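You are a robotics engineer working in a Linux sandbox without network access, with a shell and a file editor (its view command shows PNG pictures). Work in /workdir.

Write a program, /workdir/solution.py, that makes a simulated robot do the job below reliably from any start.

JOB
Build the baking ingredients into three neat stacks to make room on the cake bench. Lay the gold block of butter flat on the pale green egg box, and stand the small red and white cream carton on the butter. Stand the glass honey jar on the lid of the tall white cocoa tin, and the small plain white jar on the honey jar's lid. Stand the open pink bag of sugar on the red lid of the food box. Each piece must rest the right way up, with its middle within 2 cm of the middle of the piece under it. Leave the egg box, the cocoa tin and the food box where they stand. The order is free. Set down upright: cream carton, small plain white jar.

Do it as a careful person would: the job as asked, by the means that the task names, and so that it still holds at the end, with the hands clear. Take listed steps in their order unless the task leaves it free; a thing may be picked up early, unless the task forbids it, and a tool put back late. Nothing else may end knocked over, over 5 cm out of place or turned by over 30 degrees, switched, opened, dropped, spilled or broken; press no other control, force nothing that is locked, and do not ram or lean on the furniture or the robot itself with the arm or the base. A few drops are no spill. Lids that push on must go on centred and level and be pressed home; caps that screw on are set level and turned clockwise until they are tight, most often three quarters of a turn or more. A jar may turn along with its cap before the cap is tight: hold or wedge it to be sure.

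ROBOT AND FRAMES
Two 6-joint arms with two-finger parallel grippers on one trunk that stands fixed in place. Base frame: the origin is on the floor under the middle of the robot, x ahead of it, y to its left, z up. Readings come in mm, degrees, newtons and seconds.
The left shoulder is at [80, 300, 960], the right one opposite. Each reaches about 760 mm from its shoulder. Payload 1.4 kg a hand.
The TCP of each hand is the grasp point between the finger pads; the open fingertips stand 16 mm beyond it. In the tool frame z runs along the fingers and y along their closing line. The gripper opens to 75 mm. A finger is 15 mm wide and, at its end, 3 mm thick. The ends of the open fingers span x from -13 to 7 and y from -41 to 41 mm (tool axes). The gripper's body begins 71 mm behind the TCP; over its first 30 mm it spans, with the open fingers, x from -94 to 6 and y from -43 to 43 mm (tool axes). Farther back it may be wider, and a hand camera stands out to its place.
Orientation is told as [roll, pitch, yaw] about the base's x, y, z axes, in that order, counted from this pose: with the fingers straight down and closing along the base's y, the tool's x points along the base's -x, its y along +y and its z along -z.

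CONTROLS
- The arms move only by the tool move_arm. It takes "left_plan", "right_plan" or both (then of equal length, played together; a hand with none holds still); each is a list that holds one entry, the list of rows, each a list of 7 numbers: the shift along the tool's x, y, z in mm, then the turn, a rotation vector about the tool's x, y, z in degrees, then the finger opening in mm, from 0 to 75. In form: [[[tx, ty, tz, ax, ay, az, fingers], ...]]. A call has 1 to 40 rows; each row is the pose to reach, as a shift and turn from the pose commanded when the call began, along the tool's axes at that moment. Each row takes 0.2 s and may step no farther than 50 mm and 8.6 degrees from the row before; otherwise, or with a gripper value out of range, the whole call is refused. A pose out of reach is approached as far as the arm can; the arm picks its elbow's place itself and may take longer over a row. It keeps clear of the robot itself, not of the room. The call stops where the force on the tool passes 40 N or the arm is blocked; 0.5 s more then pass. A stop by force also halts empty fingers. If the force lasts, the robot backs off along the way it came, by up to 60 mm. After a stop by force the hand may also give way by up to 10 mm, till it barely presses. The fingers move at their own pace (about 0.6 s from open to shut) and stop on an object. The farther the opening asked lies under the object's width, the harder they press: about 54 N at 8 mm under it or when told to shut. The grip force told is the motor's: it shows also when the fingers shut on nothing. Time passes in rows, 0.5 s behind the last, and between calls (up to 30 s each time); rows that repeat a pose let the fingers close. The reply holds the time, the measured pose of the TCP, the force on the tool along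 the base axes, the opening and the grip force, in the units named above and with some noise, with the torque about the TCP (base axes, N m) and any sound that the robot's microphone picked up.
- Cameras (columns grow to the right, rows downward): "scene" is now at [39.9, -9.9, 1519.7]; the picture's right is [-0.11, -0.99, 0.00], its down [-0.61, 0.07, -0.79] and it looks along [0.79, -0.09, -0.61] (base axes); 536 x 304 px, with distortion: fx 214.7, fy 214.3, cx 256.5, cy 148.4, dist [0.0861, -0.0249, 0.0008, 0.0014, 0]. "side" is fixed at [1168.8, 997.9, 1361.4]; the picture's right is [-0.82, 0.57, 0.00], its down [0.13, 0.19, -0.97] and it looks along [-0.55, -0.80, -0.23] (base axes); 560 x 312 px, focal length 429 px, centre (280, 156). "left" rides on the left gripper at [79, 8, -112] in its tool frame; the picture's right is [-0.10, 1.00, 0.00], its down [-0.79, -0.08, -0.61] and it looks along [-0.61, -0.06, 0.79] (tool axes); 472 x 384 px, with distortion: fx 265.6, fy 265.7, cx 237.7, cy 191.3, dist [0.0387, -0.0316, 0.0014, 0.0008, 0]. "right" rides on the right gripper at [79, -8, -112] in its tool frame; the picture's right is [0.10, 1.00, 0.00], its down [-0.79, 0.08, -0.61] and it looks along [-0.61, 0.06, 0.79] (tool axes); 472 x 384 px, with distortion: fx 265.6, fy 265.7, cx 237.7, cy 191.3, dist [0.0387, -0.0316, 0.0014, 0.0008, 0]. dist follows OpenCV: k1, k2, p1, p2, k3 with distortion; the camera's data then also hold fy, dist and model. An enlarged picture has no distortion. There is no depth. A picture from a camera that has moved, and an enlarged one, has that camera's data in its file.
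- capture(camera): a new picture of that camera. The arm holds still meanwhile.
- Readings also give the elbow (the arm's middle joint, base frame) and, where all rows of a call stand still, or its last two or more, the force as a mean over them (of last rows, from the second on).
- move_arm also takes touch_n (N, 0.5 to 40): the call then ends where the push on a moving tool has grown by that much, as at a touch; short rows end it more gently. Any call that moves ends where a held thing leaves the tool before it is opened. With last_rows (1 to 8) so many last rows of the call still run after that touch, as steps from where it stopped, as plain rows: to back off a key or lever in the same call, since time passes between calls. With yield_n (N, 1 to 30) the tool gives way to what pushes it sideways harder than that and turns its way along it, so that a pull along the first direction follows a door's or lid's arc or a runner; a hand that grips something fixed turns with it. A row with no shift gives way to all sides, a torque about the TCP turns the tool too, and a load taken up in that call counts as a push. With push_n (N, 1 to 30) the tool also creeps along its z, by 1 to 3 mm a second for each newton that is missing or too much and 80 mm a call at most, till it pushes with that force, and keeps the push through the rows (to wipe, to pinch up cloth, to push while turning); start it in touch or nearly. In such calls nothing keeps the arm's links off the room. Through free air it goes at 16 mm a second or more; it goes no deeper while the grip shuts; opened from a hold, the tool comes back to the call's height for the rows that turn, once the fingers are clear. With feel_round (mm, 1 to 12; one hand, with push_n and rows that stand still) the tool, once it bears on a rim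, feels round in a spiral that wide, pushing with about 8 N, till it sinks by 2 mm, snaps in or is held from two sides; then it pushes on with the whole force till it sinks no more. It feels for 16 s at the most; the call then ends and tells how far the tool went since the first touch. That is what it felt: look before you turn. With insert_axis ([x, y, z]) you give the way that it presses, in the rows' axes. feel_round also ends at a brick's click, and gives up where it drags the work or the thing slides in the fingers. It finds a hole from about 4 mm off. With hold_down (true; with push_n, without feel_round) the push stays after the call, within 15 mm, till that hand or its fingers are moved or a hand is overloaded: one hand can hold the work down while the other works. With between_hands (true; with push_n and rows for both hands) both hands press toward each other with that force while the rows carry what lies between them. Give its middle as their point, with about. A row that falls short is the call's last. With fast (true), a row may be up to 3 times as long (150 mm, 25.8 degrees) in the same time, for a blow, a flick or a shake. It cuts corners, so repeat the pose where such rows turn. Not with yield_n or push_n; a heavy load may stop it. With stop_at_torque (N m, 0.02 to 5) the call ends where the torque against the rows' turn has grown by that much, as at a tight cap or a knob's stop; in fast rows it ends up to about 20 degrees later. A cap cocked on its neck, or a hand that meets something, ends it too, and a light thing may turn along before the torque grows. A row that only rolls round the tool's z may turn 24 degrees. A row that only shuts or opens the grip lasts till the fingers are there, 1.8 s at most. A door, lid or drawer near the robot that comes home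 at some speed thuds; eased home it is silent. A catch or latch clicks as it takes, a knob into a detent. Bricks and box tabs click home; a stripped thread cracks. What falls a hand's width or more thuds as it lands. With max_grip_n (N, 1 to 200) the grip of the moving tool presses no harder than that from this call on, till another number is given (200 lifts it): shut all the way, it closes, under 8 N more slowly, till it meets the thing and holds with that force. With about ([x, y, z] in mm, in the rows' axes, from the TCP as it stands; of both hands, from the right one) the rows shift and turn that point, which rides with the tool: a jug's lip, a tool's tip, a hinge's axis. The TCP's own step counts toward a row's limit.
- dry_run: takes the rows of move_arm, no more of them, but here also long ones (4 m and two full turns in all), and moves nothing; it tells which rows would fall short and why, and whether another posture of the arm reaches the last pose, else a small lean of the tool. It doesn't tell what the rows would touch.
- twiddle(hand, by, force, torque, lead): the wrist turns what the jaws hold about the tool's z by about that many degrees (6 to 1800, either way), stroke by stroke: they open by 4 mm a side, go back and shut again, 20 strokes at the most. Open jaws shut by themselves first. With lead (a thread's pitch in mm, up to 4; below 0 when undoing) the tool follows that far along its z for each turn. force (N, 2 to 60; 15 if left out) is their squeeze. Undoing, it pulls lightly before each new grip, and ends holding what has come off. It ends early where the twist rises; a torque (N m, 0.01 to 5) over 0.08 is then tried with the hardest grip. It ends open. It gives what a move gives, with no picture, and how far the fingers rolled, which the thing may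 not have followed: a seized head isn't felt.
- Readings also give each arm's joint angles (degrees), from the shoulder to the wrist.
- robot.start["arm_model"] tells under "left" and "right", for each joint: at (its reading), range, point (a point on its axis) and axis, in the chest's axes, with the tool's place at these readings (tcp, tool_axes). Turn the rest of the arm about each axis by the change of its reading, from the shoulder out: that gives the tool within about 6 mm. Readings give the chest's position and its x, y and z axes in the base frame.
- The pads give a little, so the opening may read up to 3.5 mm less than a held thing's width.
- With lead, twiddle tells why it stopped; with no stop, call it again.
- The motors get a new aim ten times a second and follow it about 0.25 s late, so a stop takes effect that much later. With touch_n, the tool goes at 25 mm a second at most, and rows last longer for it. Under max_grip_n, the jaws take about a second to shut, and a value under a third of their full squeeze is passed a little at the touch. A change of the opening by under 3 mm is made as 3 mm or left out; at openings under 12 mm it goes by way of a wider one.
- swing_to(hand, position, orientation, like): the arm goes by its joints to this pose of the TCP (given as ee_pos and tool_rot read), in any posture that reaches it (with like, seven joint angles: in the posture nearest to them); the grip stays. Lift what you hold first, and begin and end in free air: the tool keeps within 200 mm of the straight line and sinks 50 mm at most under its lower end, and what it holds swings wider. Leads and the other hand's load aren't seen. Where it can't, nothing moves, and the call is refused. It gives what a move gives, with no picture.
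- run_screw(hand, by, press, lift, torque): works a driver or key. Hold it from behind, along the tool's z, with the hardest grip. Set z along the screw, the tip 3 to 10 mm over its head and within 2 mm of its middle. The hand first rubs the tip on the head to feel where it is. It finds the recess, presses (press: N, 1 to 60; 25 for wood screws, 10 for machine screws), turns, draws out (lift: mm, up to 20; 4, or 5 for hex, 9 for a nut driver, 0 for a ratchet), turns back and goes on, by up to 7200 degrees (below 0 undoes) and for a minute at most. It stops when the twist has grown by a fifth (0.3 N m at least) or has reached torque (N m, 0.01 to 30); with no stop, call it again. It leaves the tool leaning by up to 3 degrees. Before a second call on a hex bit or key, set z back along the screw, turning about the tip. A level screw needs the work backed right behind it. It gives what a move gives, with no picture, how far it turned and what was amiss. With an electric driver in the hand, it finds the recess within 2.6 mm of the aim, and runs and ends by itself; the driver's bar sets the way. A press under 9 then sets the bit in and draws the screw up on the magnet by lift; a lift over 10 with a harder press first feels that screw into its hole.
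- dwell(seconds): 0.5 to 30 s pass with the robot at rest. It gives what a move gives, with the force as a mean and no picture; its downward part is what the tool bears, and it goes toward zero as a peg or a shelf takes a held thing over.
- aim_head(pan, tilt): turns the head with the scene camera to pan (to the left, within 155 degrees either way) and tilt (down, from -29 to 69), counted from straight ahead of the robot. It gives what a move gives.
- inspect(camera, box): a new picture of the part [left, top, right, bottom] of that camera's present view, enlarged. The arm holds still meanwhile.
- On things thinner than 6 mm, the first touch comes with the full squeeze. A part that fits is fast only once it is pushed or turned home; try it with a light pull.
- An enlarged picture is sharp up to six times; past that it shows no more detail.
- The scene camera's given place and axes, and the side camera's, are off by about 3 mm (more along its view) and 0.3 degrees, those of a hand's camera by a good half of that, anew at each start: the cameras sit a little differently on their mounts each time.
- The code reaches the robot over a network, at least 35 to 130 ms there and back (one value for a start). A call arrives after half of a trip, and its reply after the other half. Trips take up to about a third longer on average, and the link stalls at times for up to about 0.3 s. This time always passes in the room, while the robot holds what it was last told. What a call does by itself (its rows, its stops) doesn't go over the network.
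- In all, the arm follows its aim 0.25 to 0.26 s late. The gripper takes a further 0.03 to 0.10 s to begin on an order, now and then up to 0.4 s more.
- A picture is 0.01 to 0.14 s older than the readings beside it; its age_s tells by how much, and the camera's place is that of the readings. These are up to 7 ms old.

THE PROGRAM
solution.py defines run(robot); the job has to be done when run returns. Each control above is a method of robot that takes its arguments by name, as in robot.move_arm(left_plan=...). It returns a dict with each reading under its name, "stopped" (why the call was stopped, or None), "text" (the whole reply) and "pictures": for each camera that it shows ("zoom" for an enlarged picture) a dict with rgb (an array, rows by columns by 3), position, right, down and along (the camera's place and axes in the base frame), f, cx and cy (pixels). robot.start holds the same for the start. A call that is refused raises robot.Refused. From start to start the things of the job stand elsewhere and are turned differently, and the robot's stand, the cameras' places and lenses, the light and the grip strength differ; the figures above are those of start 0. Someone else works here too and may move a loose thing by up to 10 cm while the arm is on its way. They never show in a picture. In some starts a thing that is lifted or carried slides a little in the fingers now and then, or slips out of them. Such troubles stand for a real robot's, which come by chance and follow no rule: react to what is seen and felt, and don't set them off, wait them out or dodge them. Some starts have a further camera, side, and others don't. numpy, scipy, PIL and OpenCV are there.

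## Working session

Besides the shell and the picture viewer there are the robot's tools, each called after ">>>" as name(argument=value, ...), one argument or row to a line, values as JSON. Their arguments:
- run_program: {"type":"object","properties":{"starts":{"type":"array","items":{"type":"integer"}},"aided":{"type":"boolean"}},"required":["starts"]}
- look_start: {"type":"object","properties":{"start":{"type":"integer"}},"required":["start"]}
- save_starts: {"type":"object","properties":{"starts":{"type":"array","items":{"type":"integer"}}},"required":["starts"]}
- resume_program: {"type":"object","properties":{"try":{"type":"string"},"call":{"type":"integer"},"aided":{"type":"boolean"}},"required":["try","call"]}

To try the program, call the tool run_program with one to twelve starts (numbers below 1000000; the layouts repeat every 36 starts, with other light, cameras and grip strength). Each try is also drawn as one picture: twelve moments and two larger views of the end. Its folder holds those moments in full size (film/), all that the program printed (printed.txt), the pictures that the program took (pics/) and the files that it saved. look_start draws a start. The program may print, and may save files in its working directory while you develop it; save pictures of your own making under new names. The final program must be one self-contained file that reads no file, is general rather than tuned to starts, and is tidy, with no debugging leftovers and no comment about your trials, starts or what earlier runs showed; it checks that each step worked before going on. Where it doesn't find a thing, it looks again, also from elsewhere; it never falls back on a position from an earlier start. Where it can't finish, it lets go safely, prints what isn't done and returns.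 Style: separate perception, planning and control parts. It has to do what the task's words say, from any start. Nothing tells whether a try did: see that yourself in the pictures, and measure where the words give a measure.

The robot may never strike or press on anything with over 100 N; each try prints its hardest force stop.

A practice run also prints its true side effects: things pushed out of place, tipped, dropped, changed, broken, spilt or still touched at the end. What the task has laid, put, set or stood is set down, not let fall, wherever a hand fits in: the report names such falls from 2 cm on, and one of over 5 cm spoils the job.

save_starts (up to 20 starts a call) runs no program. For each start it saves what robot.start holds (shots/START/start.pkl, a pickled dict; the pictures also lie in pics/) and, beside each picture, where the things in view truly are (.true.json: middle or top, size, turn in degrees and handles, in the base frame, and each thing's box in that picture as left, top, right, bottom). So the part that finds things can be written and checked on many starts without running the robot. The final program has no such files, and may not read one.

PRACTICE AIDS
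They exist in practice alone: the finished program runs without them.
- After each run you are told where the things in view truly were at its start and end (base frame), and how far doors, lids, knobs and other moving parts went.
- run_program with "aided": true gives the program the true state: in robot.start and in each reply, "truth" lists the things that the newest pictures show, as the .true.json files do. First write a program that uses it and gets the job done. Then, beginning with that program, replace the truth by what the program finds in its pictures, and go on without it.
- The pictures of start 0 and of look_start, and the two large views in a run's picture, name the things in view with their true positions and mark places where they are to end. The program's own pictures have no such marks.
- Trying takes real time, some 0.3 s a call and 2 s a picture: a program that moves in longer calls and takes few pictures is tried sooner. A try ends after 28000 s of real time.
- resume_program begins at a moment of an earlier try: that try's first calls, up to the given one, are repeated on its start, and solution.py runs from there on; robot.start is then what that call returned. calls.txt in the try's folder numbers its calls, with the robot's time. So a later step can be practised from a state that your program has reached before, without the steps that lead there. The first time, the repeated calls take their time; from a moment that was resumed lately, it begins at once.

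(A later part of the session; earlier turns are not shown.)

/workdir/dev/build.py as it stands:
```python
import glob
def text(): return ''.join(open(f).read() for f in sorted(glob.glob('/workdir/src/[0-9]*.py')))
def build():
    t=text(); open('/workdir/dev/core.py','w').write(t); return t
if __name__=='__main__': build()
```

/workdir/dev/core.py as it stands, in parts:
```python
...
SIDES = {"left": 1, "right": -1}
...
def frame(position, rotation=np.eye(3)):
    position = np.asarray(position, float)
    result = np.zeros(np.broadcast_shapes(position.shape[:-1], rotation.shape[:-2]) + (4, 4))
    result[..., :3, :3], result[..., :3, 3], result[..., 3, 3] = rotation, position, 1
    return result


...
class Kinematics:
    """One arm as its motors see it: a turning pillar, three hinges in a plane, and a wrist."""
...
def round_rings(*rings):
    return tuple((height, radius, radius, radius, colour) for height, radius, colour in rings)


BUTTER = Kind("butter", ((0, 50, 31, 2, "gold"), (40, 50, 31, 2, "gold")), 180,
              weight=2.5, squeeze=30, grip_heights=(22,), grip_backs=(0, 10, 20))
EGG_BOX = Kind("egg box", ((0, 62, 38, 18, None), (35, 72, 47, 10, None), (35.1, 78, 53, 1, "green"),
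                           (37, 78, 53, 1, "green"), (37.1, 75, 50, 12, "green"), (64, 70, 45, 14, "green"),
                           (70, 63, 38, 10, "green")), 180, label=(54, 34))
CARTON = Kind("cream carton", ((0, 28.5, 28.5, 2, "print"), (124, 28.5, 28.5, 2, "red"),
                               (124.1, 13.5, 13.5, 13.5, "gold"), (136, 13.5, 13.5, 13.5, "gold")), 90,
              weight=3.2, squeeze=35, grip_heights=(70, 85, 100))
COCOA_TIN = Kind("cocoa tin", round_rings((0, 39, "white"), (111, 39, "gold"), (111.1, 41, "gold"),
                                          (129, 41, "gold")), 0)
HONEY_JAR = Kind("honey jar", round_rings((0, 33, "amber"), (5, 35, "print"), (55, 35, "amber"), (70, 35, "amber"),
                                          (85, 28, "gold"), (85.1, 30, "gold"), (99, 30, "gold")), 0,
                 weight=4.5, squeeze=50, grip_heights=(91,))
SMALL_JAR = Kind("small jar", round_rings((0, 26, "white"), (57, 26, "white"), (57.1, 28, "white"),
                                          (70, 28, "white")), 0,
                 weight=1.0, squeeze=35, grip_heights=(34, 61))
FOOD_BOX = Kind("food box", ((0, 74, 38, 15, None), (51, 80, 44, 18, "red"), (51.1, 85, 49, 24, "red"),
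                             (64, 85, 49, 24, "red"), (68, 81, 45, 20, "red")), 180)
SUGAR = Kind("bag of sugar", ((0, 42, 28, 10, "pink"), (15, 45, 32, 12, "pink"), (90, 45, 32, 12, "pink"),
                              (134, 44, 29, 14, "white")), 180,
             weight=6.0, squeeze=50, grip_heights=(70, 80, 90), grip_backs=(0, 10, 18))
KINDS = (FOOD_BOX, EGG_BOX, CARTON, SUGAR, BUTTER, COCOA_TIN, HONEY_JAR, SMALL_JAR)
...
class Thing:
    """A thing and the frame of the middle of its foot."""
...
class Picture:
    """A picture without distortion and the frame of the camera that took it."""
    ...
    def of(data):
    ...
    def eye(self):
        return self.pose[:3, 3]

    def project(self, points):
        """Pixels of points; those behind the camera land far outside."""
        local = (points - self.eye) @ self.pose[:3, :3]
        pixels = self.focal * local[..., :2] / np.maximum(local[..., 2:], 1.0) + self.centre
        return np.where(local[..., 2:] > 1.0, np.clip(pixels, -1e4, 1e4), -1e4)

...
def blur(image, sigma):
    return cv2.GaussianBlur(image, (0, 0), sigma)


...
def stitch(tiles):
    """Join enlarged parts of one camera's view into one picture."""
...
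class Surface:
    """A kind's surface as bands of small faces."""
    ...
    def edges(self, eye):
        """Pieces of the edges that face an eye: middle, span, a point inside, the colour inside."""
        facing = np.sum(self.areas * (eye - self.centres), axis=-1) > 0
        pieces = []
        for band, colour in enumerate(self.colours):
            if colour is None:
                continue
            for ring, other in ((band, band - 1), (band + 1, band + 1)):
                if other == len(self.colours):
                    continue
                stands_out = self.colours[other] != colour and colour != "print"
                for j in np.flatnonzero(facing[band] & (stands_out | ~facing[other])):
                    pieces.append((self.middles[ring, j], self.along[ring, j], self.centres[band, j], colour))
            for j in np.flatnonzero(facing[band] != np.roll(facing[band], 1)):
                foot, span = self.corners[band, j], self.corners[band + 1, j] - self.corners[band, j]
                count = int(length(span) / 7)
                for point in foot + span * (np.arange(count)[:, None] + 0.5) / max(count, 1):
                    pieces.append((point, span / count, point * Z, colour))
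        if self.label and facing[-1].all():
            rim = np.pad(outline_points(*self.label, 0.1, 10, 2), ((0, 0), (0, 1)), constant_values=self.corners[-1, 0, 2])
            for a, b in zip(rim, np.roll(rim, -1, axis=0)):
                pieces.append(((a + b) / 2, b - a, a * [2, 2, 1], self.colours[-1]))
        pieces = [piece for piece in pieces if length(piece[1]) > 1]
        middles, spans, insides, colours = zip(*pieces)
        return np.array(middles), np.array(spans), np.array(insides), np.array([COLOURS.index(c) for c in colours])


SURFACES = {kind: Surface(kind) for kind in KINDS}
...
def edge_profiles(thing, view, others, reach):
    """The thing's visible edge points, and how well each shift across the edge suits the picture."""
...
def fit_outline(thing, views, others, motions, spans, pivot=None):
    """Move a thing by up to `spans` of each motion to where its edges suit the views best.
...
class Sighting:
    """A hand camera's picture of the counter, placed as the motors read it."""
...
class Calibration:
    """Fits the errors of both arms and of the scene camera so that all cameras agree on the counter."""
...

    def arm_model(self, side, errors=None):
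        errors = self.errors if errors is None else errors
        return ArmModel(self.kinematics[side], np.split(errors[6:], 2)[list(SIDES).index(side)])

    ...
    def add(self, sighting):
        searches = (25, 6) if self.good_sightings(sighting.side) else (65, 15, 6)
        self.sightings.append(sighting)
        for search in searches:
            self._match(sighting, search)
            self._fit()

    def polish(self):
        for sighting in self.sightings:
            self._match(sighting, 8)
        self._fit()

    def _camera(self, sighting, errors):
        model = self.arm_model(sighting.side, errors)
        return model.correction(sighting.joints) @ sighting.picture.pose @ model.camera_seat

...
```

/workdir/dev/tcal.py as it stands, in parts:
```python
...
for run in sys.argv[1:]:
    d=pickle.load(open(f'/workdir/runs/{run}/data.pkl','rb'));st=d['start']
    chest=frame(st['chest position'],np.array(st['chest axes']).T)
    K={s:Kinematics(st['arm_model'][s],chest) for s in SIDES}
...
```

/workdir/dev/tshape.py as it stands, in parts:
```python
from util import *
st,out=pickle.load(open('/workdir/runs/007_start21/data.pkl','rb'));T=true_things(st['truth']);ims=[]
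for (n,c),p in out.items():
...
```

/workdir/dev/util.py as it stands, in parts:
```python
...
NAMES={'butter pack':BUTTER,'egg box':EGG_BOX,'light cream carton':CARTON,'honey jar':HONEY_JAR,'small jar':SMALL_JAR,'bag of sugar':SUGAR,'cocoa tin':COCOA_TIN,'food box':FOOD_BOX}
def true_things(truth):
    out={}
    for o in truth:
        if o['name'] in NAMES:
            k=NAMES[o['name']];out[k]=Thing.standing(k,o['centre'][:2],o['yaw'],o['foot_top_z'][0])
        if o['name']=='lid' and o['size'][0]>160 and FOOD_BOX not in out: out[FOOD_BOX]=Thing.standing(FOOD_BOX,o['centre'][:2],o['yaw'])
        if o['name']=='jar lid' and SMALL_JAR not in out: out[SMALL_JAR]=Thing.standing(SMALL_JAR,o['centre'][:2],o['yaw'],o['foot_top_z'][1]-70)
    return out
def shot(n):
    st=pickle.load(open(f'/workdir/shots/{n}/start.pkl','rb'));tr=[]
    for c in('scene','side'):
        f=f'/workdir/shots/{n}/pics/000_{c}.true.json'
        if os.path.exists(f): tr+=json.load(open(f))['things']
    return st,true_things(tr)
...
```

View /workdir/tmp/m.png

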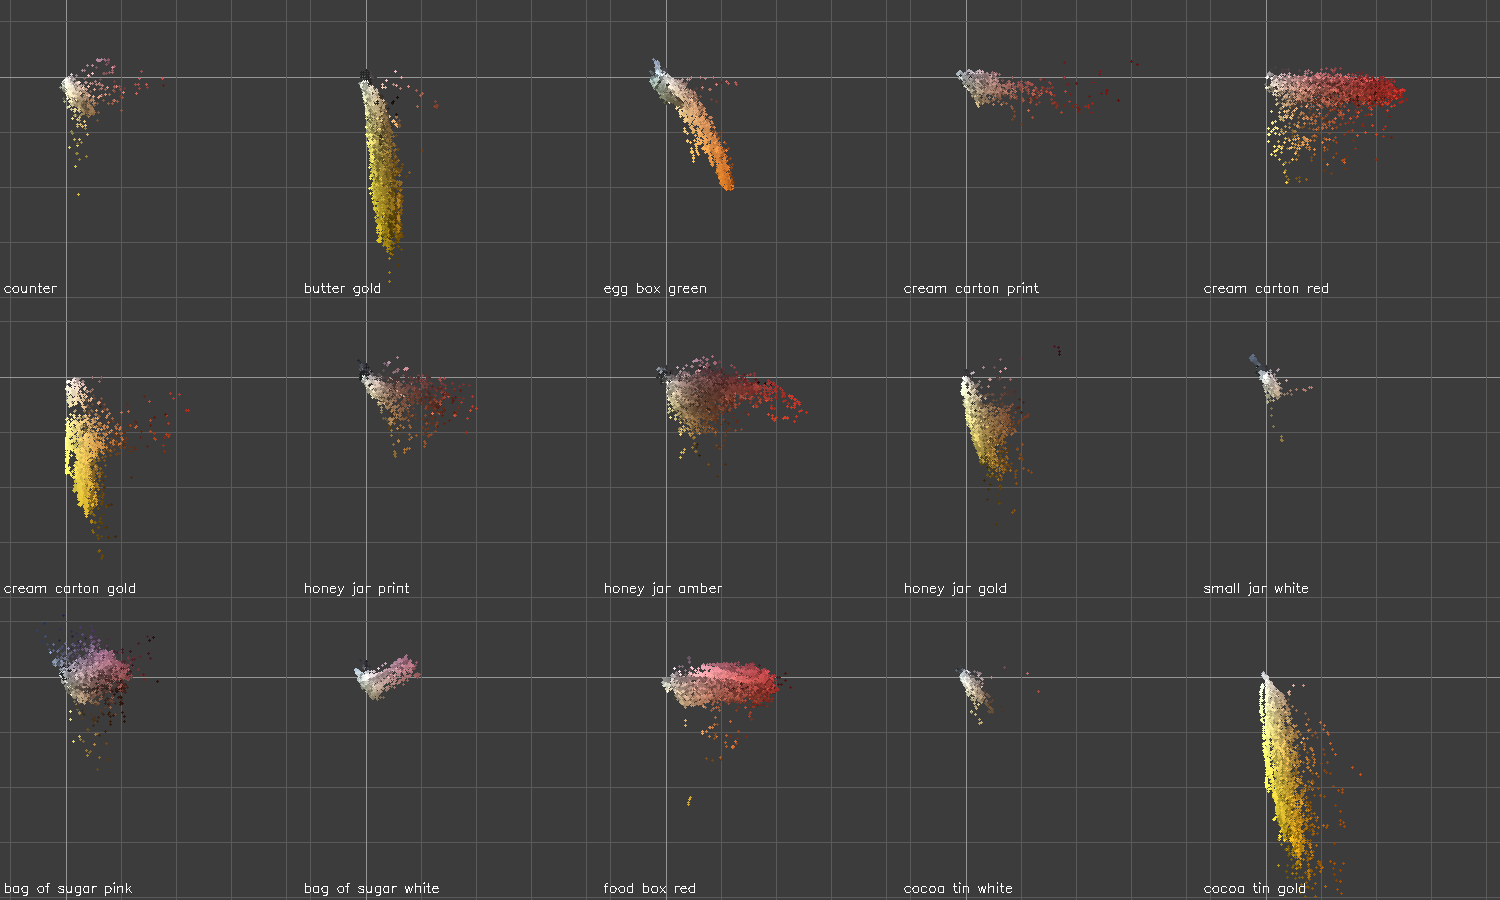

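```bash
cd /workdir; cat > src/40_colour.py <<'E'


# ======================================================================================
# Perception: colours
# ======================================================================================

COLOURS = ("red", "gold", "pink", "green", "white", "amber", "print", "label")


def ramp(values, zero, one):
    return np.clip((values - zero) / (one - zero), 0, 1)


class View:
    """A picture, and how well each of its pixels suits each of the COLOURS."""

    def __init__(self, picture):
        self.picture = picture
        rgb = picture.rgb.astype(np.float32)
        self.tint = blur(cv2.cvtColor(rgb / 255, cv2.COLOR_RGB2Lab), 0.7) * np.float32([1, 1.5, 1.5])
        r, g, b = cv2.split(np.log(blur(rgb, 0.8) + 12))
        warm, cool = r - g, b - g
        lit = ramp(np.maximum(r, g), np.log(55), np.log(95))
        red = ramp(warm, 0.35, 0.55) * ramp(cool, -0.55, -0.35)
        gold = ramp(-cool - 1.8 * warm, 0.08, 0.25)
        orange = ramp(warm, 0.25, 0.4) * ramp(cool, -0.35, -0.55)
        pink = ramp(warm, 0.1, 0.2) * ramp(cool, -0.02, 0.06) * ramp(warm, 0.8, 0.6)
        green = ramp(warm, 0.01, -0.04) * ramp(cool, 0.04, -0.01) * ramp(cool, -0.35, -0.25) * lit
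        white = ramp(np.abs(warm), 0.13, 0.05) * ramp(np.abs(cool), 0.16, 0.06) * ramp(g, np.log(90), np.log(150))
        amber = ramp(warm, 0.25, 0.42) * ramp(cool, -0.55, -0.35)
        self.colours = np.stack([red, gold, pink, green, white, amber, np.maximum(white, red),
                                 np.maximum(white * (1 - green), orange)], -1).astype(np.float32)
E
sed -i 's/pieces.append(((a + b) \/ 2, b - a, a \* \[2, 2, 1\], self.colours\[-1\]))/pieces.append(((a + b) \/ 2, b - a, a * Z, "label"))/' src/42_outline.py
cat > dev/mkviews.py <<'E'
from util import *
out=[]
for run,n in (('006_start5',5),('006_start8',8)):
    d=pickle.load(open(f'/workdir/runs/{run}/data.pkl','rb'));st=d['start'];d2=pickle.load(open(f'/workdir/runs/{run.replace("006","004")}/data.pkl','rb'))
    chest=frame(st['chest position'],np.array(st['chest axes']).T)
    K={s:Kinematics(st['arm_model'][s],chest) for s in SIDES}
    pano=stitch([Picture.of(p) for p in d['tiles']]);cal=Calibration(K,pano)
    for h in d['hand'][:14]: cal.add(Sighting(h['side'],h['q'],Picture.of(h['pic'])))
    cal.polish()
    pics=[replace(pano,pose=pano.pose@cal.scene_seat)]
    for h in d['hand'][:24]+d2['hand'][:24]:
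        s=Sighting(h['side'],h['q'],Picture.of(h['pic']));pics.append(replace(s.picture,pose=cal._camera(s,cal.errors)))
    out.append((n,[(p.rgb,p.pose,p.focal,p.centre,p.valid) for p in pics]))
pickle.dump(out,open('/workdir/tmp/views.pkl','wb'))
E
cd dev; timeout 300 python3 mkviews.py; cat > tshape2.py <<'E'
from util import *
import core
D=pickle.load(open('/workdir/tmp/views.pkl','rb'))
sets=[]
for n,ps in D:
    st,T=shot(n);pics=[Picture(*p) for p in ps];V=[View(pics[0])]
    for p in pics[1:]:
        v=View(p);p.valid[135:]=False;V.append(v)
    sets.append([T,V])
st,out=pickle.load(open('/workdir/runs/007_start21/data.pkl','rb'));T21=true_things(st['truth'])
def sees(v,t):
    px=v.picture.project(t.pose[:3,3]+Z*t.kind.height*np.array([[.2],[.8]]));return v.picture.sees(px).all()
def total(kind,base,report=False):
    core.SURFACES[kind]=Surface(kind);s=0
    for T,V,t0 in cases[base]:
        t=Thing(kind,t0[0]);oth=[v for v in T.values() if v.kind!=base];q=w=0
        for v in V:
            _,_,pr,we,_=edge_profiles(t,v,oth,0);m=3 if v is V[0] else 1
            q+=m*pr[:,pr.shape[1]//2]@we;w+=m*we.sum()
        s+=q/w
    return s/len(cases[base])
cases={}
for k in KINDS:
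    cases[k]=[]
    for T,V in sets:
        vs=[v for v in V if sees(v,T[k])];vs=vs[:1]+vs[1::max(1,len(vs)//6)][:6];cases[k].append((T,vs,[T[k].pose]))
    for c in('scene','side'):
        n=[a for a,b in NAMES.items() if b is k][0];cases[k].append((T21,[View(Picture.of(out[n,c]))],[T21[k].pose]))
def refit(kind,base,span,show=False):
    core.SURFACES[kind]=Surface(kind)
    for T,V,t0 in cases[base]:
        t,q,_=fit_outline(Thing(kind,t0[0]),V,[v for v in T.values() if v.kind!=base],np.eye(6)[:2],[span]*2);t0[0]=t.pose
        if show: print('   ',t.xy-T[base].xy,'%.2f'%q,end='')
B={
BUTTER:(lambda a,b,h:dict(rings=((0,a,b,2,'gold'),(h,a,b,2,'gold'))),[48,29,39]),
CARTON:(lambda a,b,h,r,t:dict(rings=((0,a,b,2,'print'),(h,a,b,2,'red'),(h+.1,r,r,r,'gold'),(t,r,r,r,'gold'))),[27,27,123,12.5,136]),
EGG_BOX:(lambda a,b,a1,b1,a2,b2,h,fa,fb:dict(label=(a,b),rings=((0,62,38,18,None),(h-2.1,72,47,10,None),(h-2,fa,fb,1,'green'),(h,fa,fb,1,'green'),(h+.1,a1,b1,12,'green'),(64,a2,b2,14,'green'),(70,a2-7,b2-7,10,'green'))),[57,37,75,50,70,45,37,78,53]),
COCOA_TIN:(lambda r,h,l,t:dict(rings=round_rings((0,r,'white'),(h,r,'gold'),(h+.1,l,'gold'),(t,l,'gold'))),[39,111,41,129]),
HONEY_JAR:(lambda r,a,b,h,l,t:dict(rings=round_rings((0,r-2,'amber'),(5,r,'print'),(a,r,'amber'),(b,r,'amber'),(h,27,'gold'),(h+.1,l,'gold'),(t,l,'gold'))),[34,52,70,85,29,99]),
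SMALL_JAR:(lambda r,h,l,t:dict(rings=round_rings((0,r,'white'),(h,r,'white'),(h+.1,l,'white'),(t,l,'white'))),[26,57,28,70]),
FOOD_BOX:(lambda a,b,r,h,t:dict(rings=((0,74,38,15,None),(h,78,42,18,'red'),(h+.1,a,b,r,'red'),(t-4,a,b,r,'red'),(t,a-4,b-4,r-4,'red'))),[84,48,24,52,68]),
SUGAR:(lambda a,b,r,a0,b0,a1,b1,t:dict(rings=((0,a0,b0,r,'pink'),(15,a,b,r,'pink'),(90,a,b,r,'pink'),(t,a1,b1,14,'white'))),[45,32,12,42,28,44,29,134]),
}
res={}
for base in [k for i,k in enumerate(B) if i%2==int(sys.argv[1])]:
    f,x=B[base];x=np.array(x,float);mk=lambda x:replace(base,**f(*x))
    refit(mk(x),base,9)
    for steps in ((-3,-2,-1,0,1,2,3),(-1,-.5,0,.5,1),(-1,-.5,0,.5,1)):
        for i in range(len(x)):
            sc=[total(mk(x+np.eye(len(x))[i]*s),base) for s in steps];x[i]+=steps[int(np.argmax(sc))]
        refit(mk(x),base,3)
    refit(mk(x),base,3,True);print('\n',base.name,x)
E
(timeout 500 python3 tshape2.py 0 > ../tmp/s0.txt 2>&1 & sleep 1; timeout 500 python3 tshape2.py 1 >../tmp/s1.txt 2>&1; wait); cat ../tmp/s0.txt ../tmp/s1.txt
```

```text
    [-10.57  -0.14] 0.62    [-5.86  2.86] 0.50    [-2.29 -3.  ] 0.90    [ 1.27 -1.84] 0.76
 butter [49.5 30.  38. ]
    [-10.88  -0.89] 0.26    [-5.36  1.5 ] 0.34    [-2.93 -4.79] 0.59    [ 0.43 -0.21] 0.57
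 egg box [58.  35.  76.  52.5 71.5 47.5 35.  78.  52.5]
    [-5.5 -7. ] 0.23    [-5.14  1.43] 0.22    [-1.57 -2.  ] 0.44    [ 3.86 -4.71] 0.57
 honey jar [34.  52.5 65.5 82.  29.  95.5]
    [-12.32  -3.64] 0.66    [-6.   1.5] 0.67    [-1.68 -1.32] 0.84    [ 3.14 -2.86] 0.83
 food box [84.  48.5 28.  49.  68. ]
    [-9.86  0.  ] 0.44    [-4.5  1.5] 0.38    [-3.04 -4.89] 0.68    [-0.29 -1.21] 0.71
 cream carton [ 27.   26.5 122.5  12.5 135.5]
    [-11.57  -1.5 ] 0.41    [-7.  2.] 0.40    [-1.64 -1.36] 0.71    [ 1.93 -2.43] 0.50
 cocoa tin [ 38.5 111.5  41.  126.5]
    [-11.64  -1.  ] 0.18    [-7.5   2.57] 0.17    [-1.5 -2. ] 0.34    [ 2.21 -2.86] 0.25
 small jar [25. 57. 29. 70.]
    [-11.21  -3.79] 0.24    [-6.71  3.29] 0.22    [-1.96 -2.25] 0.45    [ 1.21 -2.62] 0.40
 bag of sugar [ 44.5  32.   12.   43.5  30.   43.5  29.  136. ]
```

```bash
cd /workdir; ls -la . src dev tmp runs; wc -l src/*.py; cat src/10_geometry.py src/20_things.py
```

```text
.:
total 40
drwxr-xr-x  9 agent agent 4096 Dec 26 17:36 .
drwxr-xr-x 22 root  root  4096 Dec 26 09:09 ..
drwxr-xr-x  3 agent agent 4096 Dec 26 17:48 dev
drwxr-xr-x  2 agent agent 4096 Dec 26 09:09 pics
drwxr-xr-x 10 agent agent 4096 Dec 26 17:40 runs
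drwxr-xr-x 26 agent agent 4096 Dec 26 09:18 shots
-rw-r--r--  1 agent agent  698 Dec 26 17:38 solution.py
drwxr-xr-x  2 agent agent 4096 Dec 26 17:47 src
drwxr-xr-x  3 agent agent 4096 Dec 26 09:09 start0
drwxr-xr-x  2 agent agent 4096 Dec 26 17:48 tmp

dev:
total 104
drwxr-xr-x 3 agent agent  4096 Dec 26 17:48 .
drwxr-xr-x 9 agent agent  4096 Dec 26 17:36 ..
drwxr-xr-x 2 agent agent  4096 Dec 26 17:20 __pycache__
-rw-r--r-- 1 agent agent   220 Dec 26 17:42 build.py
-rw-r--r-- 1 agent agent  3897 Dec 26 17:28 calib1.py
-rw-r--r-- 1 agent agent  2353 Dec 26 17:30 calib2.py
-rw-r--r-- 1 agent agent  2383 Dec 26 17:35 calib3.py
-rw-r--r-- 1 agent agent 30916 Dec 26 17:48 core.py
-rw-r--r-- 1 agent agent  3984 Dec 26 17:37 design.py
-rw-r--r-- 1 agent agent  1652 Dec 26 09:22 kin.py
-rw-r--r-- 1 agent agent   891 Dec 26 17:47 mkviews.py
-rw-r--r-- 1 agent agent  1555 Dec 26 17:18 mock.py
-rw-r--r-- 1 agent agent   653 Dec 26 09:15 mont.py
-rw-r--r-- 1 agent agent   848 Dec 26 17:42 tcal.py
-rw-r--r-- 1 agent agent  1904 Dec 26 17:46 tcol.py
-rw-r--r-- 1 agent agent   469 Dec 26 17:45 tshape.py
-rw-r--r-- 1 agent agent  3149 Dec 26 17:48 tshape2.py
-rw-r--r-- 1 agent agent  1992 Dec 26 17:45 util.py
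-rw-r--r-- 1 agent agent  3164 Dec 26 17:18 xlib.py

runs:
total 40
drwxr-xr-x 10 agent agent 4096 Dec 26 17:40 .
drwxr-xr-x  9 agent agent 4096 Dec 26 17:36 ..
drwxr-xr-x  4 agent agent 4096 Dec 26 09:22 003_start0
drwxr-xr-x  4 agent agent 4096 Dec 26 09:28 004_start5
drwxr-xr-x  4 agent agent 4096 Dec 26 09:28 004_start8
drwxr-xr-x  4 agent agent 4096 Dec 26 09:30 005_start5
drwxr-xr-x  4 agent agent 4096 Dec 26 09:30 005_start8
drwxr-xr-x  4 agent agent 4096 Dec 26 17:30 006_start5
drwxr-xr-x  4 agent agent 4096 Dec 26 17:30 006_start8
drwxr-xr-x  4 agent agent 4096 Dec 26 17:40 007_start21

src:
total 48
drwxr-xr-x 2 agent agent 4096 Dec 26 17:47 .
drwxr-xr-x 9 agent agent 4096 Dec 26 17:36 ..
-rw-r--r-- 1 agent agent 6737 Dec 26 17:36 10_geometry.py
-rw-r--r-- 1 agent agent 6565 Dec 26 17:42 20_things.py
-rw-r--r-- 1 agent agent 3686 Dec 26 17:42 30_pictures.py
-rw-r--r-- 1 agent agent 1568 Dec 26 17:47 40_colour.py
-rw-r--r-- 1 agent agent 6729 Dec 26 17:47 42_outline.py
-rw-r--r-- 1 agent agent 5631 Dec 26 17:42 50_calib.py

tmp:
total 92820
drwxr-xr-x 2 agent agent     4096 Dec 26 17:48 .
drwxr-xr-x 9 agent agent     4096 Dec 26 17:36 ..
-rw-r--r-- 1 agent agent  2156726 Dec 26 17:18 data.pkl
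-rw-r--r-- 1 agent agent    22461 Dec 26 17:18 log.txt
-rw-r--r-- 1 agent agent   261173 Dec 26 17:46 m.png
-rw-r--r-- 1 agent agent     3069 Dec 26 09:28 o.txt
-rw-r--r-- 1 agent agent     3028 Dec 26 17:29 o5.txt
-rw-r--r-- 1 agent agent     2763 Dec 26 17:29 o8.txt
-rw-r--r-- 1 agent agent   379257 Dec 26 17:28 ortho.png
-rw-r--r-- 1 agent agent      519 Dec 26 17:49 s0.txt
-rw-r--r-- 1 agent agent      530 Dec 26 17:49 s1.txt
-rw-r--r-- 1 agent agent 92191871 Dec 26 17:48 views.pkl
  170 src/10_geometry.py
  151 src/20_things.py
   85 src/30_pictures.py
   32 src/40_colour.py
  121 src/42_outline.py
  123 src/50_calib.py
  682 total
"""Build the baking ingredients into three stacks.

Parts: geometry, the things, perception, planning, control, the job.
Lengths are in mm and angles in degrees. A stance is the pose of a hand as
(x, y, z, heading, lean, roll): lean 0 points the fingers down, lean 90 points them level
along the heading.
"""
import itertools
from dataclasses import dataclass, field, replace

import cv2
import numpy as np
from scipy.optimize import least_squares
from scipy.spatial.transform import Rotation

SIDES = {"left": 1, "right": -1}


class Trouble(Exception):
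    """A step did not work."""


# ======================================================================================
# Geometry
# ======================================================================================

X, Y, Z = np.eye(3)
FINGERS_DOWN = np.diag([-1.0, 1.0, -1.0])


def turn(axis, degrees):
    """Rotation matrices about one unit axis."""
    angle = np.radians(degrees)[..., None, None]
    cross = np.cross(np.eye(3), axis)
    return np.eye(3) + np.sin(angle) * cross + (1 - np.cos(angle)) * (cross @ cross)


def frame(position, rotation=np.eye(3)):
    position = np.asarray(position, float)
    result = np.zeros(np.broadcast_shapes(position.shape[:-1], rotation.shape[:-2]) + (4, 4))
    result[..., :3, :3], result[..., :3, 3], result[..., 3, 3] = rotation, position, 1
    return result


def nudge(six):
    """The frame of a shift followed by a rotation vector."""
    return frame(six[:3], Rotation.from_rotvec(six[3:], degrees=True).as_matrix())


def six_of(frames):
    turns = Rotation.from_matrix(frames[..., :3, :3]).as_rotvec(degrees=True)
    return np.concatenate([frames[..., :3, 3], turns], axis=-1)


def carry(frames, points):
    """Points given in each of the frames, in the frames' parent."""
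    return points @ np.swapaxes(frames[..., :3, :3], -1, -2) + frames[..., None, :3, 3]


def stance_frames(stances):
    stances = np.asarray(stances, float)
    heading, lean, roll = np.moveaxis(stances[..., 3:], -1, 0)
    return frame(stances[..., :3], turn(Z, heading) @ turn(Y, -lean) @ FINGERS_DOWN @ turn(Z, roll))


def direction(degrees):
    return np.stack([np.cos(np.radians(degrees)), np.sin(np.radians(degrees))], axis=-1)


def bearing(vectors):
    return np.degrees(np.arctan2(vectors[..., 1], vectors[..., 0]))


def wrap(degrees, period=360):
    return (degrees + period / 2) % period - period / 2


def length(vectors):
    return np.linalg.norm(vectors, axis=-1)


def unit(vectors):
    return vectors / np.maximum(length(vectors), 1e-9)[..., None]


class Kinematics:
    """One arm as its motors see it: a turning pillar, three hinges in a plane, and a wrist."""

    def __init__(self, model, chest):
        used = [i for i, (low, high) in enumerate(model["range"]) if high > low]
        self.used = used
        self.at = np.array(model["at"])[used]
        self.limits = np.array(model["range"])[used]
        self.points = carry(chest, np.array(model["point"])[used])
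        self.axes = unit(np.array(model["axis"])[used] @ chest[:3, :3].T)
        tool_axes = Rotation.from_matrix(np.array(model["tool_axes"]).T).as_matrix()
        self.tool = chest @ frame(model["tcp"], tool_axes)

        pillar, shoulder, elbow, wrist, swing, roll = self.points
        crossing = swing + self.axes[4] * ((roll - swing) @ self.axes[4])
        self.pillar = pillar[:2]
        self.shoulder = np.array([shoulder[2], length(shoulder[:2] - self.pillar)])
        self.crossing = carry(np.linalg.inv(self.tool), crossing[None])
        self.links = length(np.diff([shoulder, elbow, wrist, crossing], axis=0))
        self.signs = np.sign([self.axes[0, 2], 1, 1, 1, -self.axes[4] @ self.tool[:3, 0],
                              -self.axes[5] @ self.tool[:3, 2]])
        self.zero = self.at - self.signs * self._angles(self.tool)[0]

    def forward(self, joints):
        result = np.eye(4)
        for i, (point, axis) in enumerate(zip(self.points, self.axes)):
            rotation = turn(axis, joints[..., i] - self.at[i])
            result = result @ frame(point - rotation @ point, rotation)
        return result @ self.tool

    def inverse(self, frames):
        """Joint angles, and by how many mm the arm could stretch further."""
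        angles, slack = self._angles(frames)
        return self.zero + self.signs * angles, slack

    def _angles(self, frames):
        upper, fore, link = self.links
        crossing = carry(frames, self.crossing)[..., 0, :]
        out = crossing[..., :2] - self.pillar
        yaw = bearing(out)
        hand = turn(Z, -yaw) @ frames[..., :3, :3] @ FINGERS_DOWN
        pitch = bearing(hand[..., [2, 0], 2])
        swing = -np.degrees(np.arcsin(np.clip(hand[..., 1, 2], -1, 1)))
        roll = bearing(hand[..., 1, [1, 0]])
        span = np.stack([crossing[..., 2], length(out)], -1) + link * direction(pitch) - self.shoulder
        reach = length(span)

        def corner(a, b, opposite):
            return np.degrees(np.arccos(np.clip((a * a + b * b - opposite ** 2) / (2 * a * b), -1, 1)))

        lift = bearing(span) - corner(upper, reach, fore)
        bend = 180 - corner(upper, fore, reach)
        return np.stack([yaw, lift, bend, pitch - lift - bend, swing, roll], -1), upper + fore - reach


class ArmModel:
    """The kinematics with what the motors miss: joint offsets, a shift, droop, the camera's seat."""

    SPREAD = np.array([0.5, 0.7, 0.7, 3.0, 1.5, 2.0,
                       14.0, 7.0, 6.0,
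                       1.5, 1.5, 2.0, 0.17, 0.17, 0.17,
                       0.15])
    DROOP = 0.45

    def __init__(self, kinematics, errors=np.zeros(16)):
        self.kinematics = kinematics
        self.offsets, self.shift, self.camera_seat = errors[:6], errors[6:9], nudge(errors[9:15])
        self.droop = self.DROOP + errors[15]

    def _offsets(self, frames):
        lever = np.sum(frames[..., :2, 2] * unit(frames[..., :2, 3] - self.kinematics.pillar), axis=-1)
        return self.offsets + self.droop * lever[..., None] * np.eye(6)[3]

    def correction(self, joints):
        """The frame that takes read poses to true ones in this posture."""
        read = self.kinematics.forward(joints)
        return frame(self.shift) @ self.kinematics.forward(joints + self._offsets(read)) @ np.linalg.inv(read)

    def solve(self, frames):
        """The readings of the joints that truly put the tool there, and the room that is left."""
        joints, slack = self.kinematics.inverse(frame(-self.shift) @ frames)
        joints = joints - self._offsets(frames)
        low, high = self.kinematics.limits.T
        to_limit = np.minimum(joints - low, high - joints).min(axis=-1)
        return joints, np.minimum(slack, 3 * to_limit)


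# ======================================================================================
# The things
# ======================================================================================

COUNTER_Z = 910.0


@dataclass(frozen=True, eq=False)
class Kind:
    """A thing as level outlines from foot to top, and the ways in which it may be held."""

    name: str
    rings: tuple          # (height, half length, half width, corner radius, colour up to the next ring)
    symmetry: float       # the turn after which it looks the same; 0 if round
    label: tuple = ()     # half length and half width of a label on top
    weight: float = 0.0   # newtons, roughly
    squeeze: float = 0.0  # newtons
    grip_heights: tuple = ()
    grip_backs: tuple = (0,)

    @property
    def outlines(self):
        return np.array([ring[:4] for ring in self.rings], float)

    @property
    def height(self):
        return self.rings[-1][0]

    @property
    def footprint(self):
        return self.outlines[np.argmax(self.outlines[:, 2]), 1:]

    def width_at(self, height):
        return 2 * np.interp(height, self.outlines[:, 0], self.outlines[:, 2])


def round_rings(*rings):
    return tuple((height, radius, radius, radius, colour) for height, radius, colour in rings)


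BUTTER = Kind("butter", ((0, 50, 31, 2, "gold"), (40, 50, 31, 2, "gold")), 180,
              weight=2.5, squeeze=30, grip_heights=(22,), grip_backs=(0, 10, 20))
EGG_BOX = Kind("egg box", ((0, 62, 38, 18, None), (35, 72, 47, 10, None), (35.1, 78, 53, 1, "green"),
                           (37, 78, 53, 1, "green"), (37.1, 75, 50, 12, "green"), (64, 70, 45, 14, "green"),
                           (70, 63, 38, 10, "green")), 180, label=(54, 34))
CARTON = Kind("cream carton", ((0, 28.5, 28.5, 2, "print"), (124, 28.5, 28.5, 2, "red"),
                               (124.1, 13.5, 13.5, 13.5, "gold"), (136, 13.5, 13.5, 13.5, "gold")), 90,
              weight=3.2, squeeze=35, grip_heights=(70, 85, 100))
COCOA_TIN = Kind("cocoa tin", round_rings((0, 39, "white"), (111, 39, "gold"), (111.1, 41, "gold"),
                                          (129, 41, "gold")), 0)
HONEY_JAR = Kind("honey jar", round_rings((0, 33, "amber"), (5, 35, "print"), (55, 35, "amber"), (70, 35, "amber"),
                                          (85, 28, "gold"), (85.1, 30, "gold"), (99, 30, "gold")), 0,
                 weight=4.5, squeeze=50, grip_heights=(91,))
SMALL_JAR = Kind("small jar", round_rings((0, 26, "white"), (57, 26, "white"), (57.1, 28, "white"),
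                                          (70, 28, "white")), 0,
                 weight=1.0, squeeze=35, grip_heights=(34, 61))
FOOD_BOX = Kind("food box", ((0, 74, 38, 15, None), (51, 80, 44, 18, "red"), (51.1, 85, 49, 24, "red"),
                             (64, 85, 49, 24, "red"), (68, 81, 45, 20, "red")), 180)
SUGAR = Kind("bag of sugar", ((0, 42, 28, 10, "pink"), (15, 45, 32, 12, "pink"), (90, 45, 32, 12, "pink"),
                              (134, 44, 29, 14, "white")), 180,
             weight=6.0, squeeze=50, grip_heights=(70, 80, 90), grip_backs=(0, 10, 18))

KINDS = (FOOD_BOX, EGG_BOX, CARTON, SUGAR, BUTTER, COCOA_TIN, HONEY_JAR, SMALL_JAR)
RESTS_ON = {SUGAR: FOOD_BOX, BUTTER: EGG_BOX, CARTON: BUTTER, HONEY_JAR: COCOA_TIN, SMALL_JAR: HONEY_JAR}


def outline_distance(points, half_length, half_width, corner):
    """Signed distance from a rectangle with rounded corners."""
    u = np.abs(points[..., 0]) - half_length + corner
    v = np.abs(points[..., 1]) - half_width + corner
    return np.hypot(np.maximum(u, 0), np.maximum(v, 0)) + np.minimum(np.maximum(u, v), 0) - corner


def outline_points(half_length, half_width, corner, per_side=5, per_corner=9):
    """Points round a rectangle with rounded corners, anticlockwise."""
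    signs = np.array([[1, 1], [-1, 1], [-1, -1], [1, -1]])
    centres = signs * [half_length - corner + 0.01, half_width - corner + 0.01]
    arcs = [centre + corner * direction(90 * i + np.linspace(0, 90, per_corner)) for i, centre in enumerate(centres)]
    sides = [np.linspace(arcs[i][-1], arcs[(i + 1) % 4][0], per_side + 1)[1:-1] for i in range(4)]
    return np.concatenate([part for pair in zip(arcs, sides) for part in pair])


@dataclass(frozen=True, eq=False)
class Thing:
    """A thing and the frame of the middle of its foot."""

    kind: Kind
    pose: np.ndarray

    @staticmethod
    def standing(kind, xy, yaw, foot=COUNTER_Z):
        return Thing(kind, frame([xy[0], xy[1], foot], turn(Z, yaw)))

    @property
    def xy(self):
        return self.pose[:2, 3]

    @property
    def yaw(self):
        return float(bearing(self.pose[:2, 0]))

    @property
    def foot(self):
        return self.pose[2, 3]

    @property
    def top(self):
        return self.foot + self.kind.height

    def local(self, points):
        return (points - self.pose[:3, 3]) @ self.pose[:3, :3]

    def contains(self, points, depth):
        points = self.local(points)
        height, outlines = points[..., 2], self.kind.outlines
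        sizes = (np.interp(height, outlines[:, 0], outlines[:, i]) for i in (1, 2, 3))
        return (outline_distance(points, *sizes) < -depth) & (height > depth) & (height < self.kind.height - depth)

    def distance(self, points):
        """Distance from the upright prism round the thing."""
        points = self.local(points)
        beside = outline_distance(points, *self.kind.footprint)
        beyond = np.abs(points[..., 2] - self.kind.height / 2) - self.kind.height / 2
        return np.hypot(np.maximum(beside, 0), np.maximum(beyond, 0)) + np.minimum(np.maximum(beside, beyond), 0)


@dataclass
class Bench:
    """What is known of the counter: its front edge as x = edge[0] + edge[1] * y, and the things on it."""

    edge: np.ndarray
    things: dict = field(default_factory=dict)

    def depth(self, points):
        """How far behind the front edge."""
        return points[..., 0] - self.edge[0] - self.edge[1] * points[..., 1]

    def others(self, *kinds):
        return [thing for kind, thing in self.things.items() if kind not in kinds]

    def with_thing(self, thing):
        return Bench(self.edge, {**self.things, thing.kind: thing})

    def off_centre(self, kind):
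        """How far a piece is from the middle of what it belongs on; infinite if it is not on it."""
        piece, support = self.things.get(kind), self.things.get(RESTS_ON[kind])
        if piece is None or support is None or abs(piece.foot - support.top) > 8:
            return np.inf
        return length(piece.xy - support.xy)
```

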